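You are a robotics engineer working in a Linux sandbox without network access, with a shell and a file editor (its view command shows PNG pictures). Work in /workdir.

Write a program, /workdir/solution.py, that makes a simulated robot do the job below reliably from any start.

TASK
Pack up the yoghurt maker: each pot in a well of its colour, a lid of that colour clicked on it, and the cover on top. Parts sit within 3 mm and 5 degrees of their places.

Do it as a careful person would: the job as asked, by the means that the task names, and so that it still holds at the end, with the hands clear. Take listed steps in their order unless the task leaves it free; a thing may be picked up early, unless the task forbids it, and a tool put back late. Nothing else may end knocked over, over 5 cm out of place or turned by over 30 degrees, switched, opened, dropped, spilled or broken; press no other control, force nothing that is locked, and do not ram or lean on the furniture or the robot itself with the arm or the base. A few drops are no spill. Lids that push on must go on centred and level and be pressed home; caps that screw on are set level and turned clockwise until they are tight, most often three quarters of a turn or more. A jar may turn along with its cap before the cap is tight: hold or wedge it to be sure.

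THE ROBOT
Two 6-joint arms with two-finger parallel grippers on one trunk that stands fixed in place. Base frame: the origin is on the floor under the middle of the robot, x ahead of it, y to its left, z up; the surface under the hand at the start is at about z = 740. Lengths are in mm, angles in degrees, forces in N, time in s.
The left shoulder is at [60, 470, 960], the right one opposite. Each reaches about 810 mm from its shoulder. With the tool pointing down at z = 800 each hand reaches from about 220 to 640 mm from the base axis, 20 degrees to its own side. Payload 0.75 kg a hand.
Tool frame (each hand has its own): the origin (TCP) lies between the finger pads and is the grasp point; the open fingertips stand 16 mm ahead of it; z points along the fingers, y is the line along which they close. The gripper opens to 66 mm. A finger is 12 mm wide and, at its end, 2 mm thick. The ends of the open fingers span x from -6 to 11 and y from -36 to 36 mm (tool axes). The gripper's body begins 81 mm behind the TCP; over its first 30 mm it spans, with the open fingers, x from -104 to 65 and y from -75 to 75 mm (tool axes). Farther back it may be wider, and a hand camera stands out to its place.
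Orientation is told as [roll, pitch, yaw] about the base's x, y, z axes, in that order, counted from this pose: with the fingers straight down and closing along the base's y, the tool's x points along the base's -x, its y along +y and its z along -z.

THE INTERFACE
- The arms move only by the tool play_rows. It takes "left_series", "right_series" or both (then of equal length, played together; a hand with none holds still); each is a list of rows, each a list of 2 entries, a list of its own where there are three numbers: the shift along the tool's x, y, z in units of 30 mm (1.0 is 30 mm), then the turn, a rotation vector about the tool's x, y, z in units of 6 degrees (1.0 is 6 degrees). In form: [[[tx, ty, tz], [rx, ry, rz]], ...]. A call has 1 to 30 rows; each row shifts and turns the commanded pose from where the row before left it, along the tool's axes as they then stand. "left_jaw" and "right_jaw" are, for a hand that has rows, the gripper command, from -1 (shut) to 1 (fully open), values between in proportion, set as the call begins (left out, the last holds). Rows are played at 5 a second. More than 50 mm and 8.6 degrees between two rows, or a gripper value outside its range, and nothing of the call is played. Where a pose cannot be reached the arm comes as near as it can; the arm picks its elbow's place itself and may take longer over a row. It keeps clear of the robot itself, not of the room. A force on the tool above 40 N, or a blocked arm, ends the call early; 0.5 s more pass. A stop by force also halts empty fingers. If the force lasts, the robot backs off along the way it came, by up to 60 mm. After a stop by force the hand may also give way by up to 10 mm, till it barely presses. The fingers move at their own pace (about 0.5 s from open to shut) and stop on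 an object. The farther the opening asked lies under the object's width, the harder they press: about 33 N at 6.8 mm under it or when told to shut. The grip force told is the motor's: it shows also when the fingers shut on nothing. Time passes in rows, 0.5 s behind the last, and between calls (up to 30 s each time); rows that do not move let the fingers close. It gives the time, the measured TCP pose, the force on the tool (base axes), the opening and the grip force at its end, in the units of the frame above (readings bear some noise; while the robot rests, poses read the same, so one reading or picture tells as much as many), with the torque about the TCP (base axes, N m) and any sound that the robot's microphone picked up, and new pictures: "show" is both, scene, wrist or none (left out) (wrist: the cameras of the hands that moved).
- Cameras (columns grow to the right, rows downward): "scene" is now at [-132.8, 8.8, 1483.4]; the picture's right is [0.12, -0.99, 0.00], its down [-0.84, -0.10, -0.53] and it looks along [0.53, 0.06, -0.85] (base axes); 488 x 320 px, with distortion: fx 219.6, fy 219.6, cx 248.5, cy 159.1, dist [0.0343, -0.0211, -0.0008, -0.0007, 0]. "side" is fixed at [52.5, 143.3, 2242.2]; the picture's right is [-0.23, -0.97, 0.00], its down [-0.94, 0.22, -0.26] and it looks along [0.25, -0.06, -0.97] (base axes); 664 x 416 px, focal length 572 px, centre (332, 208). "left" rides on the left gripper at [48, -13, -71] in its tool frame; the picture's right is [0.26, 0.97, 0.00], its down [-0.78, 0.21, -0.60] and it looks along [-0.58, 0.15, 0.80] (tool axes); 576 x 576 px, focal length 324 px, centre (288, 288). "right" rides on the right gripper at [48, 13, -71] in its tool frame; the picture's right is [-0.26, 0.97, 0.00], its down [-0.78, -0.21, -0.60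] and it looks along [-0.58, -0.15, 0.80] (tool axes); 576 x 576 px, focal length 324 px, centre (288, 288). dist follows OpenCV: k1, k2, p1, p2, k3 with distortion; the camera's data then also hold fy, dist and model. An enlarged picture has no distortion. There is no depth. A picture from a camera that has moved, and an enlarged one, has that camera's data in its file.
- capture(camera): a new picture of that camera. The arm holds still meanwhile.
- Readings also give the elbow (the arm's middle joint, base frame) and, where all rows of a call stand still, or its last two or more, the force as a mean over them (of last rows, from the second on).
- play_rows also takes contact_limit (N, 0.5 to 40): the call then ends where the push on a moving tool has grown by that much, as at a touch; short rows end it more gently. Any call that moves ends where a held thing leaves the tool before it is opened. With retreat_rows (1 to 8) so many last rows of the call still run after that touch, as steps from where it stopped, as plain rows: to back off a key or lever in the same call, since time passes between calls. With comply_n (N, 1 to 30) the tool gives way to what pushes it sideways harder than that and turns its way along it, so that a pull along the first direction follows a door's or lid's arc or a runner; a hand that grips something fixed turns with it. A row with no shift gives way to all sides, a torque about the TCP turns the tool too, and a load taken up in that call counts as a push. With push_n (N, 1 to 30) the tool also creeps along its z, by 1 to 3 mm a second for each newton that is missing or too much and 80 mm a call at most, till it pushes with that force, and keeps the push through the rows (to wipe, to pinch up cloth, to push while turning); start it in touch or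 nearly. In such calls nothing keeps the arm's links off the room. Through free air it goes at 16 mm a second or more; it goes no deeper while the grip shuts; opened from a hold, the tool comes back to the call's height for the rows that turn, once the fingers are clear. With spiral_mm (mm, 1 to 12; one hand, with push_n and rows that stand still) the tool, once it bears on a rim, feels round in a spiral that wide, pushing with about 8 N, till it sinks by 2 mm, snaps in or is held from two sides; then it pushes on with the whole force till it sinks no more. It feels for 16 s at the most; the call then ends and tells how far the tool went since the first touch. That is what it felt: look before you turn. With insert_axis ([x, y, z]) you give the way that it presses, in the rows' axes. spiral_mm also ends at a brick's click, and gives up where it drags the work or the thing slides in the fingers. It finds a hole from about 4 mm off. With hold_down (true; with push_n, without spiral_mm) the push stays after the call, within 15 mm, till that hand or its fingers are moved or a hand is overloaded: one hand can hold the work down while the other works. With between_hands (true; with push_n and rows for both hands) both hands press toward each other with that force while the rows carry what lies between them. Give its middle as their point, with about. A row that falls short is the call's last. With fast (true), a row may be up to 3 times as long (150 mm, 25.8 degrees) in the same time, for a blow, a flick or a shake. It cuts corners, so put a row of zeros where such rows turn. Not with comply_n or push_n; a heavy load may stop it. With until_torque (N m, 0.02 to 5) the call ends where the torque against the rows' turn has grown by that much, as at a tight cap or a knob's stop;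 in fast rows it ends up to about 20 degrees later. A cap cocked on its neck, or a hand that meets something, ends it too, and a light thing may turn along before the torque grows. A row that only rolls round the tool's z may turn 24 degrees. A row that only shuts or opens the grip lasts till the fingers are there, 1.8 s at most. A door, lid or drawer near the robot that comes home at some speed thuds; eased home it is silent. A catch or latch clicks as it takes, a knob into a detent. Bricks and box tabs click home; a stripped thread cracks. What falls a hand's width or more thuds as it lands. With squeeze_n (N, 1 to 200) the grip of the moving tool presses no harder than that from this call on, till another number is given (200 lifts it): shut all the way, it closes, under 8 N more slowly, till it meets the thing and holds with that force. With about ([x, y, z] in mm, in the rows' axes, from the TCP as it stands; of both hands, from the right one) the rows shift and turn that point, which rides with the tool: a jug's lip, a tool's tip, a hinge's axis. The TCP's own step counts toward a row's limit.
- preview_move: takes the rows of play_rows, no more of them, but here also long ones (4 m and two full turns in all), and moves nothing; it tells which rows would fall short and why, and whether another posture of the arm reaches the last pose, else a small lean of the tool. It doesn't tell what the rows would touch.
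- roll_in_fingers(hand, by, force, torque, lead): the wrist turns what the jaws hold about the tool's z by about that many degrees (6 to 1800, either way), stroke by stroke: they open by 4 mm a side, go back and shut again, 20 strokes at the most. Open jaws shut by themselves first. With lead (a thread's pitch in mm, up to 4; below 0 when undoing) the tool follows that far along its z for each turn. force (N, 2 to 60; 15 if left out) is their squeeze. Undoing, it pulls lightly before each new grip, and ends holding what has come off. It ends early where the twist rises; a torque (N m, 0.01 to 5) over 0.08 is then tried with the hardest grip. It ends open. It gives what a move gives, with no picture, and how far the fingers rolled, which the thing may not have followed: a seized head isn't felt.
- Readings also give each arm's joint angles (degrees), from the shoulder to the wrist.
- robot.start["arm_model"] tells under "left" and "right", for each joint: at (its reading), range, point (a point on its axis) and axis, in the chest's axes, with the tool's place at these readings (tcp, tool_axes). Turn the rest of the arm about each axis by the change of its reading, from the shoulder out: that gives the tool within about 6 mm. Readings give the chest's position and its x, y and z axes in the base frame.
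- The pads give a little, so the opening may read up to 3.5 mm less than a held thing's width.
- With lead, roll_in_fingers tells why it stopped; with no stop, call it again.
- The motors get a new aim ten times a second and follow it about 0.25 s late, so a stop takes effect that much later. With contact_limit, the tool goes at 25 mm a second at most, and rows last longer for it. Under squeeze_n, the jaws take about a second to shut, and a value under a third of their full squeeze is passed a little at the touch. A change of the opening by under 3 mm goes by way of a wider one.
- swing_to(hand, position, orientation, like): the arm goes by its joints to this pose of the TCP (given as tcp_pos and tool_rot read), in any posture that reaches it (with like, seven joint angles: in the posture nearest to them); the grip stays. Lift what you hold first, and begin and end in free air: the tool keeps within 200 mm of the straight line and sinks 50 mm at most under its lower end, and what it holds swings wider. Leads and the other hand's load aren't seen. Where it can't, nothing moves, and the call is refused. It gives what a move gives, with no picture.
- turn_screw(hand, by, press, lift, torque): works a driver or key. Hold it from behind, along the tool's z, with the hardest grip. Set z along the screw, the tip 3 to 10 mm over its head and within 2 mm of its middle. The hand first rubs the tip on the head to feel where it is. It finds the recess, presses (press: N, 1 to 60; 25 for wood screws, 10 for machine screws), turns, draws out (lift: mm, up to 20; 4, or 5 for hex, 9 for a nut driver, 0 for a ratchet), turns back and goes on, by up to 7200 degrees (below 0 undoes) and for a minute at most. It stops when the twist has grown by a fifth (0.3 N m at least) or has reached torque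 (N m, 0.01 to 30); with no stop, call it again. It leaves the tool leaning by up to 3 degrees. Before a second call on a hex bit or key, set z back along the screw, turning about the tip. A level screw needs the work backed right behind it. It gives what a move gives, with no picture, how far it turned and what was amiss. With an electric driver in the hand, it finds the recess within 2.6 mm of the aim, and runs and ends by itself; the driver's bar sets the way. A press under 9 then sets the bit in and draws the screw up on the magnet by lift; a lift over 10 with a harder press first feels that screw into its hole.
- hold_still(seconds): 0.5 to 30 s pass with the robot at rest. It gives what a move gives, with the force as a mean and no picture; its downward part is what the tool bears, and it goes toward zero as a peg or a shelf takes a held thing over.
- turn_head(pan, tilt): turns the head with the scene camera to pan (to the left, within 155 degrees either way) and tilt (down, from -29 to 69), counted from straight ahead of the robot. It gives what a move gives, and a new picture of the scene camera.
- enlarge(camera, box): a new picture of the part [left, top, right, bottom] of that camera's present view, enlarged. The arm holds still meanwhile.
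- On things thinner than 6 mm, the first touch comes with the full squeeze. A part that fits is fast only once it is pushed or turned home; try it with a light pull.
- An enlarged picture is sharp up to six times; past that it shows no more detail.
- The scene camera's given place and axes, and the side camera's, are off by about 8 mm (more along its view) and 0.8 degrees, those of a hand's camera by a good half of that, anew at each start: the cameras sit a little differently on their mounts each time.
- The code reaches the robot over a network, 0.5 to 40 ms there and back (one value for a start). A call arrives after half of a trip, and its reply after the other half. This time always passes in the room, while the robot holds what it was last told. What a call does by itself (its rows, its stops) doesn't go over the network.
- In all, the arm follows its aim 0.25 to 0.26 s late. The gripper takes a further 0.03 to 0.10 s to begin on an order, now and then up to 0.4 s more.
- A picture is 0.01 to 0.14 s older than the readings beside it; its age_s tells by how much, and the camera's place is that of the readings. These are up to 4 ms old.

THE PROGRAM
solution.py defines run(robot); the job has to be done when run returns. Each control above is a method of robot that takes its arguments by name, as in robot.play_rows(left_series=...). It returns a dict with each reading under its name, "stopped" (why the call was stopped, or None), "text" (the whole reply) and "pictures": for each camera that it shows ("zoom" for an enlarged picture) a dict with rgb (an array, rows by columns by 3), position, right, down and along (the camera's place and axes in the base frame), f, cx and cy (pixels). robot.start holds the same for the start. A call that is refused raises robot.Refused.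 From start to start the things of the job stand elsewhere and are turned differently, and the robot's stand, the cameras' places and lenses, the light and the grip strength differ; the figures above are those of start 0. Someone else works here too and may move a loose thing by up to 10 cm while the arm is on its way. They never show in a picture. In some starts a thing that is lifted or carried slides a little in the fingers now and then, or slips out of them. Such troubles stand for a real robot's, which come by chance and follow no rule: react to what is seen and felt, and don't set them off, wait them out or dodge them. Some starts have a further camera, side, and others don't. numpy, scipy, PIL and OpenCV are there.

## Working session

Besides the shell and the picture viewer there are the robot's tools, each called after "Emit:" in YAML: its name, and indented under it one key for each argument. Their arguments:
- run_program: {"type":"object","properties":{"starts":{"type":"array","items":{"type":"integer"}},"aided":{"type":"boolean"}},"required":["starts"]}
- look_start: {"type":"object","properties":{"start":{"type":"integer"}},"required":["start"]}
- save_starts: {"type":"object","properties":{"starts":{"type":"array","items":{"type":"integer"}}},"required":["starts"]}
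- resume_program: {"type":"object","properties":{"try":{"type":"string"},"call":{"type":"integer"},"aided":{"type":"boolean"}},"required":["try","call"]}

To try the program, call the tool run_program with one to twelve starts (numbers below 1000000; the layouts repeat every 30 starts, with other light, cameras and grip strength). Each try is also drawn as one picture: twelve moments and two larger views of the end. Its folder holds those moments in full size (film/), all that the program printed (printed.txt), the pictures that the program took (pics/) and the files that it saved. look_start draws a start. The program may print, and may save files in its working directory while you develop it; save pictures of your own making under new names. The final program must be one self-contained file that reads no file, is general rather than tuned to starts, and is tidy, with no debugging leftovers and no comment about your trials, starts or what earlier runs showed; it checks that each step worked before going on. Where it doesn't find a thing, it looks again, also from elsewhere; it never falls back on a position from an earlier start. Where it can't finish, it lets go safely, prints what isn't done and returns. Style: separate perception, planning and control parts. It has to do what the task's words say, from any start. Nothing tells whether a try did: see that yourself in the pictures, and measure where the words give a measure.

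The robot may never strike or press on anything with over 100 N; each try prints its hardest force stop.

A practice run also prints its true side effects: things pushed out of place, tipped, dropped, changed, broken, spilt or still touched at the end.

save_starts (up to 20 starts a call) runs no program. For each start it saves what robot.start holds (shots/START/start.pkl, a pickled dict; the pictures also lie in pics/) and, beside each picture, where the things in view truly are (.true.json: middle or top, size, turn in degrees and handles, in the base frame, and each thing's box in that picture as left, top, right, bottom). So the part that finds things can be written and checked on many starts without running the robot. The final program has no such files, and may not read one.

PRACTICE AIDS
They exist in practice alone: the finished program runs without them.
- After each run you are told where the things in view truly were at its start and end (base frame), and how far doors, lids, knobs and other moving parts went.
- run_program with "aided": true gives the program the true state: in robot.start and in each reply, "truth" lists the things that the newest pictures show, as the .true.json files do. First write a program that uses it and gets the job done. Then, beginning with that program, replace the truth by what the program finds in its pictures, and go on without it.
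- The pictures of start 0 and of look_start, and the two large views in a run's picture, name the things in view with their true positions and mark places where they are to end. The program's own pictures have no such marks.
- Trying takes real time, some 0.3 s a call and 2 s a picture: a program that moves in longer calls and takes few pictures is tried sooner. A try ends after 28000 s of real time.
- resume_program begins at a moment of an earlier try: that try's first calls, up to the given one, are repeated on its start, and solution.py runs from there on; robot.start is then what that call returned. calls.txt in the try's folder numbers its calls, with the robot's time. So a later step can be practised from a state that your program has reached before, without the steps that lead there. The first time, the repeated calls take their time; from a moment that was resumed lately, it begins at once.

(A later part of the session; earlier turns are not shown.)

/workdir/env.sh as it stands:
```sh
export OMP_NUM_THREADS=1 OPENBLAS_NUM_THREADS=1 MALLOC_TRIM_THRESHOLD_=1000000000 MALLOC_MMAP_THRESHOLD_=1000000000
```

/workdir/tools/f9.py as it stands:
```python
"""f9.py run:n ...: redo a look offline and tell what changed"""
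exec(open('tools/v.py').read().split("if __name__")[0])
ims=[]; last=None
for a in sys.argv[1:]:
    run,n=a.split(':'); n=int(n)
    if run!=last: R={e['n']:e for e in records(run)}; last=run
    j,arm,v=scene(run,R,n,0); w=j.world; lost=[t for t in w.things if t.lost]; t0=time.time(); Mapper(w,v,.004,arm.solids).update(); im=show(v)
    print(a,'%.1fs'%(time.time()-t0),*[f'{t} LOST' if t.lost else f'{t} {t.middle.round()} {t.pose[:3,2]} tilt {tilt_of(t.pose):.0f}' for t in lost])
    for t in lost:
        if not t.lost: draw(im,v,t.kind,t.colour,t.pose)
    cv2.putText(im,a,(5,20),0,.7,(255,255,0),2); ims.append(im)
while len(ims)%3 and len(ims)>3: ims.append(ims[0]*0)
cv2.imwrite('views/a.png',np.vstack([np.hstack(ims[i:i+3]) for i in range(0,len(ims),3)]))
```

Emit:
run_program:
  starts: [190,191,192,193,194,195,196,197,198,199,200,201]

```text
start 190: the program ran to its end; ended at 588 s after 354 calls; force stops 0; side effects: none; picture: runs/045_start190/film.png
truly, at the start (base frame, mm): yoghurt maker base middle [471.0, 386.0, 767.0], turned -89.0 degrees; yoghurt pot middle [688.0, 70.0, 774.0], turned 161.0 degrees; yoghurt pot middle [455.0, -23.0, 782.0], turned 128.0 degrees; yoghurt pot middle [611.0, 170.0, 779.0], turned -5.0 degrees; yoghurt pot middle [361.0, -6.0, 782.0], turned 103.0 degrees; yoghurt pot middle [610.0, 75.0, 780.0], turned 105.0 degrees; yoghurt pot middle [456.0, 66.0, 782.0], turned -104.0 degrees; clear cover middle [558.0, 714.0, 790.0], turned -173.0 degrees; pot lid middle [344.0, 670.0, 756.0], turned -90.0 degrees; pot lid middle [321.0, 288.0, 748.0], turned -21.0 degrees; pot lid middle [344.0, 762.0, 756.0], turned -90.0 degrees; pot lid middle [374.0, 181.0, 756.0], turned 166.0 degrees;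 pot lid middle [357.0, -160.0, 748.0], turned 103.0 degrees; pot lid middle [391.0, 898.0, 748.0], turned -10.0 degrees; parts board middle [449.0, 90.0, 744.0], turned -90.0 degrees; parts board middle [449.0, 670.0, 744.0], turned -90.0 degrees
truly, at the end (base frame, mm): yoghurt maker base middle [471.0, 386.0, 767.0], turned -89.0 degrees; yoghurt pot middle [431.0, 455.0, 796.0], turned -119.0 degrees; yoghurt pot middle [432.0, 386.0, 796.0], turned 146.0 degrees; yoghurt pot middle [432.0, 315.0, 796.0], turned -47.0 degrees; yoghurt pot middle [509.0, 456.0, 796.0], turned 118.0 degrees; yoghurt pot middle [510.0, 386.0, 796.0], turned 22.0 degrees; yoghurt pot middle [510.0, 316.0, 796.0], turned -77.0 degrees; clear cover middle [471.0, 386.0, 828.0], turned 90.0 degrees; pot lid middle [510.0, 386.0, 830.0], turned -107.0 degrees; pot lid middle [510.0, 316.0, 830.0], turned -13.0 degrees; pot lid middle [509.0, 456.0, 830.0], turned -158.0 degrees; pot lid middle [432.0, 315.0, 830.0], turned -174.0 degrees; pot lid middle [431.0, 455.0, 830.0], turned 87.0 degrees; pot lid middle [432.0, 386.0, 830.0], turned -46.0 degrees
The yoghurt maker is packed.

start 191: the program ran to its end; ended at 645 s after 391 calls; force stops 0; side effects: none; picture: runs/045_start191/film.png
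truly, at the start (base frame, mm): yoghurt maker base middle [457.0, 228.0, 767.0], turned -89.0 degrees; yoghurt pot middle [398.0, -280.0, 774.0], turned 120.0 degrees; yoghurt pot middle [658.0, -93.0, 774.0], turned -103.0 degrees; yoghurt pot middle [620.0, 114.0, 774.0], turned -139.0 degrees; yoghurt pot middle [380.0, 49.0, 782.0], turned 96.0 degrees; yoghurt pot middle [302.0, 160.0, 774.0], turned -6.0 degrees; yoghurt pot middle [525.0, 49.0, 782.0], turned 177.0 degrees; clear cover middle [516.0, 606.0, 789.0], turned 91.0 degrees; pot lid middle [370.0, 806.0, 748.0], turned -25.0 degrees; pot lid middle [416.0, -31.0, 756.0], turned -160.0 degrees; pot lid middle [431.0, 404.0, 756.0], turned 87.0 degrees; pot lid middle [501.0, -39.0, 756.0], turned -19.0 degrees; pot lid middle [331.0, -161.0, 756.0], turned 176.0 degrees; pot lid middle [352.0, 418.0, 756.0], turned -88.0 degrees; parts board middle [449.0, -60.0, 744.0], turned -90.0 degrees; parts board middle [453.0, 514.0, 744.0], turned -88.0 degrees
truly, at the end (base frame, mm): yoghurt maker base middle [457.0, 228.0, 767.0], turned -89.0 degrees; yoghurt pot middle [418.0, 298.0, 796.0], turned 161.0 degrees; yoghurt pot middle [417.0, 228.0, 796.0], turned -88.0 degrees; yoghurt pot middle [495.0, 299.0, 796.0], turned -159.0 degrees; yoghurt pot middle [419.0, 158.0, 796.0], turned 118.0 degrees; yoghurt pot middle [496.0, 229.0, 796.0], turned -2.0 degrees; yoghurt pot middle [497.0, 159.0, 796.0], turned -177.0 degrees; clear cover middle [457.0, 229.0, 828.0], turned -90.0 degrees; pot lid middle [496.0, 229.0, 830.0], turned -62.0 degrees; pot lid middle [417.0, 228.0, 830.0], turned -140.0 degrees; pot lid middle [419.0, 158.0, 830.0], turned 106.0 degrees; pot lid middle [495.0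, 299.0, 830.0], turned -2.0 degrees; pot lid middle [418.0, 298.0, 830.0], turned 124.0 degrees; pot lid middle [497.0, 159.0, 830.0], turned -93.0 degrees; parts board middle [453.0, 514.0, 744.0], turned -88.0 degrees
The yoghurt maker is packed.

start 192: the program ran to its end; ended at 695 s after 413 calls; force stops 0; side effects: none; picture: runs/045_start192/film.png
truly, at the start (base frame, mm): yoghurt maker base middle [508.0, 57.0, 767.0], turned 173.0 degrees; yoghurt pot middle [539.0, -372.0, 779.0], turned -31.0 degrees; yoghurt pot middle [521.0, -232.0, 782.0], turned -134.0 degrees; yoghurt pot middle [321.0, 58.0, 774.0], turned 66.0 degrees; yoghurt pot middle [538.0, -458.0, 774.0], turned -101.0 degrees; yoghurt pot middle [660.0, -340.0, 774.0], turned -161.0 degrees; yoghurt pot middle [579.0, -142.0, 782.0], turned -87.0 degrees; clear cover middle [534.0, 286.0, 789.0], turned 174.0 degrees; pot lid middle [321.0, 175.0, 748.0], turned -10.0 degrees; pot lid middle [432.0, -301.0, 756.0], turned -14.0 degrees; pot lid middle [375.0, 611.0, 748.0], turned 176.0 degrees; pot lid middle [454.0, -102.0, 756.0], turned -76.0 degrees; pot lid middle [321.0, -93.0, 756.0], turned 52.0 degrees; pot lid middle [438.0, 458.0, 756.0], turned 168.0 degrees; parts board middle [449.0, -210.0, 744.0], turned -90.0 degrees
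truly, at the end (base frame, mm): yoghurt maker base middle [508.0, 57.0, 767.0], turned 173.0 degrees; yoghurt pot middle [583.0, 87.0, 796.0], turned 43.0 degrees; yoghurt pot middle [513.0, 96.0, 796.0], turned -101.0 degrees; yoghurt pot middle [573.0, 10.0, 796.0], turned 72.0 degrees; yoghurt pot middle [443.0, 104.0, 796.0], turned 13.0 degrees; yoghurt pot middle [504.0, 18.0, 796.0], turned -126.0 degrees; yoghurt pot middle [433.0, 27.0, 796.0], turned -77.0 degrees; clear cover middle [507.0, 57.0, 828.0], turned 173.0 degrees; pot lid middle [504.0, 18.0, 830.0], turned -57.0 degrees; pot lid middle [433.0, 27.0, 830.0], turned 55.0 degrees; pot lid middle [443.0, 104.0, 830.0], turned 149.0 degrees; pot lid middle [573.0, 10.0, 830.0], turned -155.0 degrees; pot lid middle [583.0, 87.0, 830.0], turned 71.0 degrees; pot lid middle [513.0, 96.0, 830.0], turned 152.0 degrees
The yoghurt maker is packed.

start 193: the program ran to its end; ended at 790 s after 464 calls; force stops 0; side effects: none; picture: runs/045_start193/film.png
truly, at the start (base frame, mm): yoghurt maker base middle [471.0, 79.0, 767.0], turned -90.0 degrees; yoghurt pot middle [449.0, -302.0, 782.0], turned -90.0 degrees; yoghurt pot middle [319.0, -263.0, 782.0], turned 152.0 degrees; yoghurt pot middle [449.0, -118.0, 782.0], turned -90.0 degrees; yoghurt pot middle [608.0, -366.0, 778.0], turned -116.0 degrees; yoghurt pot middle [465.0, -215.0, 782.0], turned 7.0 degrees; yoghurt pot middle [636.0, -89.0, 774.0], turned -15.0 degrees; clear cover middle [497.0, 370.0, 790.0], turned -90.0 degrees; pot lid middle [331.0, 392.0, 756.0], turned -35.0 degrees; pot lid middle [351.0, -148.0, 756.0], turned -33.0 degrees; pot lid middle [329.0, 494.0, 756.0], turned 134.0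 degrees; pot lid middle [418.0, -435.0, 748.0], turned 149.0 degrees; pot lid middle [648.0, -271.0, 748.0], turned -135.0 degrees; pot lid middle [353.0, 261.0, 756.0], turned 157.0 degrees; parts board middle [449.0, -210.0, 744.0], turned -90.0 degrees; parts board middle [449.0, 370.0, 744.0], turned -90.0 degrees
truly, at the end (base frame, mm): yoghurt maker base middle [471.0, 79.0, 767.0], turned -90.0 degrees; yoghurt pot middle [432.0, 149.0, 796.0], turned -93.0 degrees; yoghurt pot middle [511.0, 9.0, 796.0], turned 91.0 degrees; yoghurt pot middle [432.0, 9.0, 796.0], turned -80.0 degrees; yoghurt pot middle [510.0, 149.0, 796.0], turned -91.0 degrees; yoghurt pot middle [510.0, 78.0, 796.0], turned -6.0 degrees; yoghurt pot middle [432.0, 78.0, 796.0], turned 22.0 degrees; clear cover middle [472.0, 78.0, 828.0], turned -90.0 degrees; pot lid middle [510.0, 78.0, 830.0], turned -52.0 degrees; pot lid middle [511.0, 9.0, 830.0], turned -14.0 degrees; pot lid middle [432.0, 9.0, 830.0], turned 57.0 degrees; pot lid middle [510.0, 149.0, 830.0], turned 142.0 degrees; pot lid middle [432.0, 149.0, 830.0], turned -60.0 degrees; pot lid middle [432.0, 78.0, 830.0], turned 125.0 degrees
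Setback: the right arm was stopped: stopped in row 13 (right hand): the held thing left the tool; the commanded pose is now the measured one.
The yoghurt maker is packed.

start 194: the program ran to its end; ended at 749 s after 417 calls; force stops 0; side effects: none; picture: runs/045_start194/film.png
truly, at the start (base frame, mm): yoghurt maker base middle [469.0, 80.0, 767.0], turned -90.0 degrees; yoghurt pot middle [534.0, -105.0, 782.0], turned 155.0 degrees; yoghurt pot middle [621.0, 71.0, 774.0], turned 161.0 degrees; yoghurt pot middle [579.0, -197.0, 782.0], turned -2.0 degrees; yoghurt pot middle [467.0, -220.0, 782.0], turned -160.0 degrees; yoghurt pot middle [621.0, -101.0, 774.0], turned 116.0 degrees; yoghurt pot middle [322.0, -5.0, 774.0], turned 77.0 degrees; clear cover middle [566.0, 437.0, 788.0], turned 82.0 degrees; pot lid middle [347.0, 374.0, 756.0], turned -93.0 degrees; pot lid middle [317.0, 93.0, 748.0], turned 36.0 degrees; pot lid middle [364.0, 504.0, 756.0], turned 178.0 degrees; pot lid middle [653.0, -469.0, 748.0], turned 74.0 degrees; pot lid middle [390.0, -352.0, 756.0], turned 20.0 degrees; pot lid middle [628.0, 152.0, 748.0], turned -96.0 degrees; parts board middle [449.0, -210.0, 744.0], turned -90.0 degrees
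truly, at the end (base frame, mm): yoghurt maker base middle [469.0, 80.0, 767.0], turned -90.0 degrees; yoghurt pot middle [508.0, 81.0, 796.0], turned -174.0 degrees; yoghurt pot middle [430.0, 80.0, 796.0], turned 150.0 degrees; yoghurt pot middle [507.0, 150.0, 796.0], turned 7.0 degrees; yoghurt pot middle [429.0, 10.0, 796.0], turned -139.0 degrees; yoghurt pot middle [430.0, 151.0, 796.0], turned 146.0 degrees; yoghurt pot middle [509.0, 10.0, 796.0], turned 59.0 degrees; clear cover middle [468.0, 81.0, 828.0], turned -90.0 degrees; pot lid middle [508.0, 81.0, 830.0], turned -75.0 degrees; pot lid middle [509.0, 10.0, 830.0], turned 38.0 degrees; pot lid middle [429.0, 10.0, 830.0], turned 111.0 degrees; pot lid middle [507.0, 150.0, 830.0], turned 119.0 degrees; pot lid middle [430.0, 151.0, 830.0], turned -168.0 degrees; pot lid middle [430.0, 80.0, 830.0], turned -103.0 degrees
The yoghurt maker is packed.

start 195: the program ran to its end; ended at 790 s after 471 calls; force stops 0; side effects: none; picture: runs/045_start195/film.png
truly, at the start (base frame, mm): yoghurt maker base middle [581.0, 225.0, 767.0], turned -93.0 degrees; yoghurt pot middle [695.0, -98.0, 774.0], turned -148.0 degrees; yoghurt pot middle [525.0, 34.0, 782.0], turned -115.0 degrees; yoghurt pot middle [508.0, -158.0, 782.0], turned 27.0 degrees; yoghurt pot middle [594.0, -152.0, 782.0], turned -90.0 degrees; yoghurt pot middle [377.0, 155.0, 774.0], turned -153.0 degrees; yoghurt pot middle [420.0, -191.0, 782.0], turned -110.0 degrees; clear cover middle [607.0, 582.0, 789.0], turned -94.0 degrees; pot lid middle [379.0, 304.0, 748.0], turned -67.0 degrees; pot lid middle [441.0, 38.0, 756.0], turned -108.0 degrees; pot lid middle [385.0, 616.0, 756.0], turned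 115.0 degrees; pot lid middle [428.0, -72.0, 756.0], turned -110.0 degrees; pot lid middle [679.0, -266.0, 748.0], turned 139.0 degrees; pot lid middle [401.0, 516.0, 756.0], turned -166.0 degrees; parts board middle [499.0, -60.0, 744.0], turned -90.0 degrees
truly, at the end (base frame, mm): yoghurt maker base middle [581.0, 225.0, 767.0], turned -93.0 degrees; yoghurt pot middle [545.0, 298.0, 796.0], turned -145.0 degrees; yoghurt pot middle [616.0, 152.0, 796.0], turned -101.0 degrees; yoghurt pot middle [538.0, 158.0, 796.0], turned 61.0 degrees; yoghurt pot middle [624.0, 292.0, 796.0], turned -68.0 degrees; yoghurt pot middle [619.0, 223.0, 796.0], turned -153.0 degrees; yoghurt pot middle [543.0, 227.0, 796.0], turned 9.0 degrees; clear cover middle [581.0, 225.0, 828.0], turned 87.0 degrees; pot lid middle [619.0, 223.0, 830.0], turned -125.0 degrees; pot lid middle [616.0, 152.0, 830.0], turned -98.0 degrees; pot lid middle [624.0, 292.0, 830.0], turned 63.0 degrees; pot lid middle [538.0, 158.0, 830.0], turned -85.0 degrees; pot lid middle [545.0, 298.0, 830.0], turned -146.0 degrees; pot lid middle [543.0, 227.0, 830.0], turned 147.0 degrees
The yoghurt maker is packed.

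start 196: the program ran to its end; ended at 737 s after 446 calls; force stops 0; side effects: none; picture: runs/045_start196/film.png
truly, at the start (base frame, mm): yoghurt maker base middle [495.0, 253.0, 767.0], turned -176.0 degrees; yoghurt pot middle [314.0, 169.0, 774.0], turned 138.0 degrees; yoghurt pot middle [614.0, -83.0, 779.0], turned -106.0 degrees; yoghurt pot middle [503.0, 78.0, 782.0], turned 121.0 degrees; yoghurt pot middle [625.0, 59.0, 774.0], turned -135.0 degrees; yoghurt pot middle [525.0, -209.0, 780.0], turned 154.0 degrees; yoghurt pot middle [514.0, -88.0, 782.0], turned 96.0 degrees; clear cover middle [526.0, 513.0, 790.0], turned 72.0 degrees; pot lid middle [338.0, 440.0, 756.0], turned 141.0 degrees; pot lid middle [307.0, 16.0, 756.0], turned 91.0 degrees; pot lid middle [299.0, 627.0, 756.0], turned 88.0 degrees; pot lid middle [404.0, 34.0, 756.0], turned 145.0 degrees; pot lid middle [371.0, -294.0, 748.0], turned -12.0 degrees; pot lid middle [310.0, 325.0, 748.0], turned -79.0 degrees; parts board middle [445.0, -56.0, 744.0], turned -89.0 degrees; parts board middle [434.0, 522.0, 744.0], turned -91.0 degrees
truly, at the end (base frame, mm): yoghurt maker base middle [495.0, 253.0, 767.0], turned -176.0 degrees; yoghurt pot middle [562.0, 297.0, 796.0], turned 149.0 degrees; yoghurt pot middle [427.0, 209.0, 796.0], turned -74.0 degrees; yoghurt pot middle [569.0, 219.0, 796.0], turned 135.0 degrees; yoghurt pot middle [421.0, 287.0, 796.0], turned -44.0 degrees; yoghurt pot middle [497.0, 214.0, 796.0], turned 138.0 degrees; yoghurt pot middle [492.0, 291.0, 796.0], turned 117.0 degrees; clear cover middle [494.0, 254.0, 828.0], turned 4.0 degrees; pot lid middle [562.0, 297.0, 830.0], turned 147.0 degrees; pot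 lid middle [492.0, 291.0, 830.0], turned 120.0 degrees; pot lid middle [421.0, 287.0, 830.0], turned 66.0 degrees; pot lid middle [569.0, 219.0, 830.0], turned 171.0 degrees; pot lid middle [497.0, 214.0, 830.0], turned -9.0 degrees; pot lid middle [427.0, 209.0, 830.0], turned -136.0 degrees; parts board middle [434.0, 522.0, 744.0], turned -91.0 degrees
The yoghurt maker is packed.

start 197: the program ran to its end; ended at 762 s after 455 calls; force stops 0; side effects: none; picture: runs/045_start197/film.png
truly, at the start (base frame, mm): yoghurt maker base middle [469.0, 80.0, 767.0], turned -90.0 degrees; yoghurt pot middle [521.0, -421.0, 774.0], turned -159.0 degrees; yoghurt pot middle [700.0, -361.0, 774.0], turned 82.0 degrees; yoghurt pot middle [303.0, 65.0, 774.0], turned -73.0 degrees; yoghurt pot middle [455.0, -209.0, 782.0], turned 26.0 degrees; yoghurt pot middle [572.0, -219.0, 782.0], turned 42.0 degrees; yoghurt pot middle [618.0, -69.0, 774.0], turned -103.0 degrees; clear cover middle [540.0, 440.0, 788.0], turned -71.0 degrees; pot lid middle [307.0, 371.0, 756.0], turned 22.0 degrees; pot lid middle [333.0, -152.0, 756.0], turned -178.0 degrees; pot lid middle [363.0, 460.0, 756.0], turned 160.0 degrees; pot lid middle [372.0, -464.0, 748.0], turned -9.0 degrees; pot lid middle [312.0, -273.0, 756.0], turned -156.0 degrees; pot lid middle [311.0, 253.0, 756.0], turned 150.0 degrees; parts board middle [449.0, -210.0, 744.0], turned -90.0 degrees; parts board middle [435.0, 366.0, 744.0], turned -91.0 degrees
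truly, at the end (base frame, mm): yoghurt maker base middle [469.0, 80.0, 767.0], turned -90.0 degrees; yoghurt pot middle [429.0, 151.0, 796.0], turned -94.0 degrees; yoghurt pot middle [508.0, 9.0, 796.0], turned 130.0 degrees; yoghurt pot middle [430.0, 11.0, 796.0], turned -65.0 degrees; yoghurt pot middle [507.0, 150.0, 796.0], turned 61.0 degrees; yoghurt pot middle [507.0, 80.0, 796.0], turned 97.0 degrees; yoghurt pot middle [430.0, 81.0, 796.0], turned -83.0 degrees; clear cover middle [468.0, 81.0, 828.0], turned -90.0 degrees; pot lid middle [507.0, 80.0, 830.0], turned 84.0 degrees; pot lid middle [508.0, 9.0, 830.0], turned -156.0 degrees; pot lid middle [430.0, 11.0, 830.0], turned 112.0 degrees; pot lid middle [507.0, 150.0, 830.0], turned 59.0 degrees; pot lid middle [429.0, 151.0, 830.0], turned -51.0 degrees; pot lid middle [430.0, 81.0, 830.0], turned 135.0 degrees
The yoghurt maker is packed.

start 198: the program ran to its end; ended at 739 s after 428 calls; force stops 0; side effects: none; picture: runs/045_start198/film.png
truly, at the start (base frame, mm): yoghurt maker base middle [519.0, 230.0, 767.0], turned -90.0 degrees; yoghurt pot middle [624.0, 21.0, 782.0], turned -172.0 degrees; yoghurt pot middle [638.0, -60.0, 780.0], turned -4.0 degrees; yoghurt pot middle [665.0, 155.0, 774.0], turned 107.0 degrees; yoghurt pot middle [642.0, -193.0, 779.0], turned 119.0 degrees; yoghurt pot middle [348.0, 180.0, 774.0], turned 82.0 degrees; yoghurt pot middle [524.0, -6.0, 782.0], turned 112.0 degrees; clear cover middle [580.0, 612.0, 789.0], turned 19.0 degrees; pot lid middle [374.0, 518.0, 756.0], turned 145.0 degrees; pot lid middle [356.0, 88.0, 754.0], turned -121.0 degrees; pot lid middle [398.0, 421.0, 756.0], turned -139.0 degrees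; pot lid middle [409.0, -62.0, 756.0], turned -26.0 degrees; pot lid middle [381.0, -202.0, 754.0], turned 101.0 degrees; pot lid middle [668.0, 265.0, 748.0], turned -102.0 degrees; parts board middle [481.0, -50.0, 744.0], turned -91.0 degrees
truly, at the end (base frame, mm): yoghurt maker base middle [519.0, 230.0, 767.0], turned -90.0 degrees; yoghurt pot middle [480.0, 301.0, 796.0], turned 141.0 degrees; yoghurt pot middle [479.0, 230.0, 796.0], turned 93.0 degrees; yoghurt pot middle [558.0, 300.0, 796.0], turned 116.0 degrees; yoghurt pot middle [480.0, 160.0, 796.0], turned -91.0 degrees; yoghurt pot middle [559.0, 231.0, 796.0], turned 81.0 degrees; yoghurt pot middle [557.0, 160.0, 796.0], turned 125.0 degrees; clear cover middle [518.0, 231.0, 828.0], turned -90.0 degrees; pot lid middle [559.0, 231.0, 830.0], turned 100.0 degrees; pot lid middle [557.0, 160.0, 830.0], turned -132.0 degrees; pot lid middle [558.0, 300.0, 830.0], turned -170.0 degrees; pot lid middle [480.0, 160.0, 830.0], turned -7.0 degrees; pot lid middle [480.0, 301.0, 830.0], turned 27.0 degrees; pot lid middle [479.0, 230.0, 830.0], turned -114.0 degrees
The yoghurt maker is packed.

start 199: the program ran to its end; ended at 752 s after 438 calls; force stops 0; side effects: none; picture: runs/045_start199/film.png
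truly, at the start (base frame, mm): yoghurt maker base middle [470.0, 77.0, 767.0], turned -91.0 degrees; yoghurt pot middle [397.0, -513.0, 774.0], turned -139.0 degrees; yoghurt pot middle [620.0, 108.0, 774.0], turned -36.0 degrees; yoghurt pot middle [419.0, -148.0, 782.0], turned 175.0 degrees; yoghurt pot middle [519.0, -453.0, 774.0], turned 10.0 degrees; yoghurt pot middle [635.0, -77.0, 774.0], turned -173.0 degrees; yoghurt pot middle [726.0, -262.0, 774.0], turned -36.0 degrees; clear cover middle [516.0, 356.0, 790.0], turned -72.0 degrees; pot lid middle [331.0, 383.0, 756.0], turned 68.0 degrees; pot lid middle [334.0, -133.0, 756.0], turned 5.0 degrees; pot lid middle [380.0, 633.0, 748.0], turned -19.0 degrees; pot lid middle [346.0, -221.0, 756.0], turned 1.0 degrees; pot lid middle [504.0, -124.0, 756.0], turned -145.0 degrees; pot lid middle [308.0, 238.0, 753.0], turned 14.0 degrees; parts board middle [449.0, -210.0, 744.0], turned -90.0 degrees
truly, at the end (base frame, mm): yoghurt maker base middle [470.0, 77.0, 767.0], turned -91.0 degrees; yoghurt pot middle [432.0, 148.0, 796.0], turned -91.0 degrees; yoghurt pot middle [508.0, 6.0, 796.0], turned -48.0 degrees; yoghurt pot middle [429.0, 8.0, 796.0], turned 137.0 degrees; yoghurt pot middle [510.0, 146.0, 796.0], turned 55.0 degrees; yoghurt pot middle [510.0, 76.0, 796.0], turned -157.0 degrees; yoghurt pot middle [431.0, 78.0, 796.0], turned 2.0 degrees; clear cover middle [469.0, 77.0, 828.0], turned -91.0 degrees; pot lid middle [510.0, 76.0, 830.0], turned 95.0 degrees; pot lid middle [508.0, 6.0, 830.0], turned 25.0 degrees; pot lid middle [510.0, 146.0, 830.0], turned -33.0 degrees; pot lid middle [429.0, 8.0, 830.0], turned 73.0 degrees; pot lid middle [432.0, 148.0, 830.0], turned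 157.0 degrees; pot lid middle [431.0, 78.0, 830.0], turned 50.0 degrees
Setback: the right arm was stopped: stopped in row 13 (right hand): the held thing left the tool; the commanded pose is now the measured one.
Setback: the left arm was stopped: stopped in row 11 (left hand): the held thing left the tool; the commanded pose is now the measured one.
The yoghurt maker is packed.

start 200: the program ran to its end; ended at 729 s after 432 calls; force stops 0; side effects: none; picture: runs/045_start200/film.png
truly, at the start (base frame, mm): yoghurt maker base middle [456.0, 232.0, 767.0], turned -84.0 degrees; yoghurt pot middle [718.0, -151.0, 774.0], turned -73.0 degrees; yoghurt pot middle [472.0, 20.0, 782.0], turned 150.0 degrees; yoghurt pot middle [613.0, 45.0, 779.0], turned 79.0 degrees; yoghurt pot middle [459.0, -113.0, 782.0], turned -64.0 degrees; yoghurt pot middle [690.0, -65.0, 774.0], turned 73.0 degrees; yoghurt pot middle [623.0, 178.0, 774.0], turned -161.0 degrees; clear cover middle [513.0, 567.0, 790.0], turned -112.0 degrees; pot lid middle [344.0, 520.0, 756.0], turned -90.0 degrees; pot lid middle [345.0, -8.0, 756.0], turned -178.0 degrees; pot lid middle [312.0, 618.0, 756.0], turned 165.0 degrees; pot lid middle [343.0, -223.0, 752.0], turned 174.0 degrees; pot lid middle [485.0, -232.0, 748.0], turned -152.0 degrees; pot lid middle [344.0, 428.0, 756.0], turned -90.0 degrees; parts board middle [449.0, -60.0, 744.0], turned -90.0 degrees; parts board middle [449.0, 520.0, 744.0], turned -90.0 degrees
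truly, at the end (base frame, mm): yoghurt maker base middle [456.0, 232.0, 767.0], turned -84.0 degrees; yoghurt pot middle [494.0, 236.0, 796.0], turned -105.0 degrees; yoghurt pot middle [503.0, 166.0, 796.0], turned 166.0 degrees; yoghurt pot middle [424.0, 158.0, 796.0], turned 97.0 degrees; yoghurt pot middle [486.0, 305.0, 796.0], turned -132.0 degrees; yoghurt pot middle [409.0, 297.0, 796.0], turned 164.0 degrees; yoghurt pot middle [417.0, 226.0, 796.0], turned -157.0 degrees; clear cover middle [455.0, 232.0, 828.0], turned 96.0 degrees; pot lid middle [494.0, 236.0, 830.0], turned -108.0 degrees; pot lid middle [503.0, 166.0, 830.0], turned -154.0 degrees; pot lid middle [424.0, 158.0, 830.0], turned 115.0 degrees; pot lid middle [486.0, 305.0, 830.0], turned -79.0 degrees; pot lid middle [409.0, 297.0, 830.0], turned -89.0 degrees; pot lid middle [417.0, 226.0, 830.0], turned -126.0 degrees; parts board middle [449.0, 520.0, 744.0], turned -90.0 degrees
The yoghurt maker is packed.

start 201: the program ran to its end; ended at 898 s after 536 calls; force stops 0; side effects: none; picture: runs/045_start201/film.png
truly, at the start (base frame, mm): yoghurt maker base middle [519.0, 130.0, 767.0], turned -90.0 degrees; yoghurt pot middle [499.0, -252.0, 782.0], turned -90.0 degrees; yoghurt pot middle [762.0, -261.0, 774.0], turned 66.0 degrees; yoghurt pot middle [599.0, -382.0, 774.0], turned -43.0 degrees; yoghurt pot middle [594.0, -252.0, 782.0], turned -90.0 degrees; yoghurt pot middle [368.0, -115.0, 782.0], turned 165.0 degrees; yoghurt pot middle [687.0, -160.0, 774.0], turned 61.0 degrees; clear cover middle [550.0, 412.0, 790.0], turned -91.0 degrees; pot lid middle [403.0, 316.0, 756.0], turned 82.0 degrees; pot lid middle [492.0, -85.0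, 756.0], turned -174.0 degrees; pot lid middle [397.0, 480.0, 756.0], turned -178.0 degrees; pot lid middle [531.0, -163.0, 756.0], turned 175.0 degrees; pot lid middle [381.0, -316.0, 753.0], turned 175.0 degrees; pot lid middle [365.0, 93.0, 748.0], turned -65.0 degrees; parts board middle [499.0, -160.0, 744.0], turned -90.0 degrees
truly, at the end (base frame, mm): yoghurt maker base middle [519.0, 130.0, 767.0], turned -90.0 degrees; yoghurt pot middle [481.0, 199.0, 796.0], turned -50.0 degrees; yoghurt pot middle [480.0, 129.0, 796.0], turned 77.0 degrees; yoghurt pot middle [557.0, 200.0, 796.0], turned -82.0 degrees; yoghurt pot middle [480.0, 60.0, 796.0], turned -82.0 degrees; yoghurt pot middle [558.0, 130.0, 796.0], turned -166.0 degrees; yoghurt pot middle [558.0, 61.0, 796.0], turned 103.0 degrees; clear cover middle [519.0, 130.0, 828.0], turned -90.0 degrees; pot lid middle [558.0, 130.0, 830.0], turned 52.0 degrees; pot lid middle [480.0, 129.0, 830.0], turned -147.0 degrees; pot lid middle [480.0, 60.0, 830.0], turned 135.0 degrees; pot lid middle [557.0, 200.0, 830.0], turned -149.0 degrees; pot lid middle [481.0, 199.0, 830.0], turned 173.0 degrees; pot lid middle [558.0, 61.0, 830.0], turned -75.0 degrees
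The yoghurt maker is packed.
```

```bash
cd /workdir && . ./env.sh && cp solution.py final_v2.py && cp -r src src_v6 && ./D 043 | cut -c1-120; cat tools/f8.py tools/f7.py
```

```text
== 043_start0
156 DROPPED yellow pot [477.15 159.11 818.68]
163 MOVE left yellow pot 4 False 0.37 -0.00
185 MOVE right yellow pot 0 False 2.78 30.00
197 DROPPED yellow pot [470.05  -5.2  809.77]
204 MOVE left yellow pot 0 False 1.85 7.00
229 MOVE right blue pot None ([320. 160. 740.] 0.00) 6.80 40.00
271 END []
== 043_start10
122 DROPPED blue pot [458.38 234.63 818.95]
129   look 6.0s 5 blue lid [ -3.9 -13.5   0.8] blue pot [-108.2    8.3  -38.5] tilt 91
129 MOVE left yellow pot 4 False 1.34 15.00
149 MOVE left red pot None ([520. 150. 748.] 0.00) 9.74 50.00
181 DROPPED red pot [426.02 371.41 854.65]
188 MOVE left red pot 5 False 0.55 -0.00
207 SETBACK no pot is in sight and in reach
211 SETBACK no pot is in sight and in reach
215 SETBACK no pot is in sight and in reach
219 SETBACK no pot is in sight and in reach
223 SETBACK no pot is in sight and in reach
226 END [3]
== 043_start2
 51 DROPPED yellow pot [330.69 112.03 809.83]
 59   look 5.2s 7 LOST yellow pot
 61   look 2.1s 5 yellow lid [-9.1 -7.3  1.3] yellow pot [-68.8 -82.8 -46.5] tilt 94
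 61 MOVE right yellow pot None ([434.4 -45.6 775. ] 90.00) 10.76 -90.00
 84 MOVE left yellow pot None ([320. 170. 740.] 0.00) 11.54 52.50
173 DROPPED blue pot [ 445.68 -106.81  825.67]
180   look 4.9s 5 LOST yellow pot red lid [14.7 -3.5 -0.8] blue lid [-12.6 -22.7  -1.6] blue pot [-76.3  -1.4 -57.4] til
182   look 2.3s 6 yellow pot [-49.8  56.3   2.8] tilt 89
182 MOVE right blue pot None ([320. 220. 740.] 0.00) 14.61 -55.00
184 MOVE right blue pot None ([410. -90. 748.] 0.00) 15.74 67.50
229 SETBACK the yellow pot is not where it was
327 END []
== 043_start3
119 DROPPED red pot [510.82 233.08 819.43]
126   look 5.9s 3 red pot [ 46.  -24.3 -49. ] tilt 63
126 MOVE left blue pot 3 False 5.13 35.00
149 MOVE right blue pot None ([480.  30. 748.] 0.00) 8.06 -30.00
272 DROPPED red pot [386.31 288.16 818.96]
279 MOVE left red pot 5 False 0.44 -0.00
300 SETBACK no pot is in sight and in reach
304 SETBACK no pot is in sight and in reach
308 SETBACK no pot is in sight and in reach
312 SETBACK no pot is in sight and in reach
316 SETBACK no pot is in sight and in reach
319 END [1]
== 043_start5
 84 SETBACK the blue pot is not where it was
 99 DROPPED blue pot [426.35 -13.53 818.65]
106   look 5.7s 5 blue pot [ 48.6  34.8 -64.2] tilt 75
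106 MOVE right blue pot None ([320. 110. 740.] 0.00) 7.71 -20.00
126 MOVE left blue pot 2 False 0.42 -0.00
207 DROPPED red pot [390.49 151.09 818.67]
214   look 3.1s 4 LOST red pot
216   look 3.2s 4 yellow lid [-117.    16.3   -1.8] tilt 14 red pot [ 71.    3.6 -26.6] tilt 37
216 MOVE left red pot 5 False 1.76 15.00
237 SETBACK no pot is in sight and in reach
241 MOVE left blue pot None ([ 420. -130.  748.] 0.00) 10.86 -50.00
289 END []
== 043_start6
111 DROPPED red pot [449.28 163.15 819.43]
118   look 5.4s 6 red pot [-30.9  64.  -38. ] tilt 58
118 MOVE left red pot 1 False 3.81 20.00
127 SETBACK the left arm was stopped: stopped in row 13 (left hand): the held thing left the tool; the commanded pose is
132   look 5.0s 6 red pot [ 5.2 53.1 -5.6]
132 MOVE left red pot 1 False 0.39 -0.00
163 DROPPED blue pot [425.98  75.17 819.29]
170 MOVE left blue pot 3 False 0.49 -0.00
197 MOVE right blue pot None ([420. -90. 748.] 0.00) 8.77 30.00
269   look 2.4s 0 LOST yellow pot UNSEEN yellow pot
269 SETBACK the yellow pot is not where it was
339 END []
== 043_start8
 74 DROPPED red pot [543.65 231.85 818.63]
 81   look 2.2s 2 red pot [ 212.3 -153.2 -104.3] tilt 135
 81 MOVE left red pot None ([440.  20. 748.] 0.00) 9.10 47.50
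101 MOVE left red pot 1 False 0.67 7.00
110 SETBACK the red pot is not where the hand took it
138 SETBACK the left hand has come down on something
153   look 2.0s 3 red pot [ 36.9 -18.9 -40.4] tilt 91
206 SETBACK the base is not where it was
230 SETBACK the left hand has come down on something
234 SETBACK the left hand is held up
249 END [1, 2, 3, 4, 5]
== 043_start9
 69 DROPPED blue pot [488.23  61.64 804.69]
 76 MOVE left blue pot 2 False 0.78 7.00
 96 MOVE left red pot 5 False 5.57 35.00
169 DROPPED yellow pot [584.17 197.63 818.34]
176   look 8.2s 2 yellow pot [ 84.4   8.1 -44.3] tilt 90
176 MOVE right yellow pot None ([400. -20. 748.] 0.00) 6.30 -0.00
197 MOVE left yellow pot 4 False 0.73 7.00
311 END []
"""f8.py run:n: why is there no grip for the stray?"""
exec(open('tools/v.py').read().split("if __name__")[0])
for a in sys.argv[1:]:
    run,n=a.split(':'); R={e['n']:e for e in records(run)}; j=restored(run,R[int(n)]); w,P=j.world,j.planner
    for t in w.things:
        if tilt_of(t.pose)>20 and not t.lost:
            print(a,t,t.middle,t.pose[:3,2],'room',distance_to(w.solids(t),t.points).min().round(1))
            for arm in j.arms:
                G=grips(arm,t.kind,t.pose); out=[]
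                for k,g in enumerate(G):
                    p=posture_cost(arm,t.pose@g,False); c=P.strain(arm,t,t.pose,g,OPEN_GAP)
                    if p.min()<IMPOSSIBLE:
                        tools=t.pose@g[p<IMPOSSIBLE]; room=distance_to(w.solids(t),apply(stations(tools),hand_points(66))).min((1,2)).max(); r2=distance_to(w.solids(t),apply(stations(tools),hand_points(59))).min((1,2)).max()
                        out.append('%s%.0f:%s'%('o'*(k>=len(PITCHES)),PITCHES[k%len(PITCHES)],'%.0f'%c.min() if c.min()<IMPOSSIBLE else 'x(%.0f,%.0f)'%(room,r2)))
                print(' ',arm.side,' '.join(out))
"""f7.py first last: can the planner deal with a pot that lies at a random place near the ways?"""
exec(open('tools/t3.py').read().split("if __name__")[0])
tally={}
for k in range(int(sys.argv[1]),int(sys.argv[2])):
    rng=np.random.default_rng(k); w,arms,P=make(k%30,rng)
    pots=[t for t in w.things if t.kind=='pot']; t=pots[rng.integers(len(pots))]
    for o in pots:
        if o is not t and rng.random()<.5:
            well=[x for x in w.open_wells('pot') if WELL_COLOURS[x]==o.colour][0]; o.pose=w.seat('pot',well); o.packed=True
    while True:
        p=t.middle+(w.base.middle-t.middle)*rng.random()+rng.normal(size=3)*70; p[2]=w.ground(p)
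        pose=resting('pot',rot(2,rng.random()*360)@rot(1,90),p); pts=apply(pose,np.vstack([Cylinder(27,a,a+8).edge_points() for a in range(0,61,15)]))
        d=distance_to(w.solids(t),pts).min()
        if d>0 and beyond(w.table,p)<0 and (d<6 or k%2): break
    t.pose=pose; start=(p.round(),round(heading_of(pose[:3,2])),round(d))
    st=w.stage; w.stage=lambda:'pot' if st()=='pot' and not t.packed else None
    out,notes,slow=play(w,arms,P,14)
    res='ok' if t.packed else 'fail'; tally[res]=tally.get(res,0)+1
    if res!='ok' or notes: print(k,res,*start,' '.join(out[-4:]),notes,'%.0fs'%slow,flush=True)
print(tally)
```

```bash
cd /workdir && . ./env.sh && python tools/f9.py 043_start3:126 043_start3:304 043_start8:81 043_start10:129 043_start10:211 043_start6:118 | cut -c1-200; python tools/f8.py 043_start3:127 043_start10:212 | cut -c1-400
```

```text
043_start3:126 4.9s red pot [528. 227. 800.] [ 0.8  -0.4   0.45] tilt 63
043_start3:304 0.1s red pot [517. 233. 798.] [-0.8   0.4  -0.45] tilt 117
043_start8:81 2.0s red pot LOST
043_start10:129 5.1s blue pot [385. 239. 771.] [-0.99  0.16 -0.02] tilt 91
043_start10:211 0.3s blue pot [387. 239. 772.] [-0.99  0.15 -0.02] tilt 91
043_start6:118 4.4s red pot [429. 201. 808.] [-0.33  0.78  0.53] tilt 58
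043_start3:127 red pot [527.86 227.07 799.87] [ 0.8  -0.4   0.45] room -27.0
  left -90:x(-7,-6) -75:x(-6,-5) -62:x(-11,-9) 52:x(-5,-5) 55:x(-5,-5) 58:x(-5,-4) 60:x(-5,-4) 62:x(-5,-4) 65:x(-5,-4) 68:x(-5,-4) 71:x(-5,-4) 75:x(-5,-3) 90:x(-5,-2) o-90:x(-17,-17) o-75:x(-22,-21) o-62:x(-27,-27) o-55:x(-27,-27) o52:x(-27,-27) o55:x(-26,-27) o58:x(-27,-26) o60:x(-27,-27) o62:x(-27,-27) o65:x(-25,-24) o68:x(-26,-25) o71:x(-26,-25) o75:x(-21,-20) o90:x(-21,-21)
  right 
```

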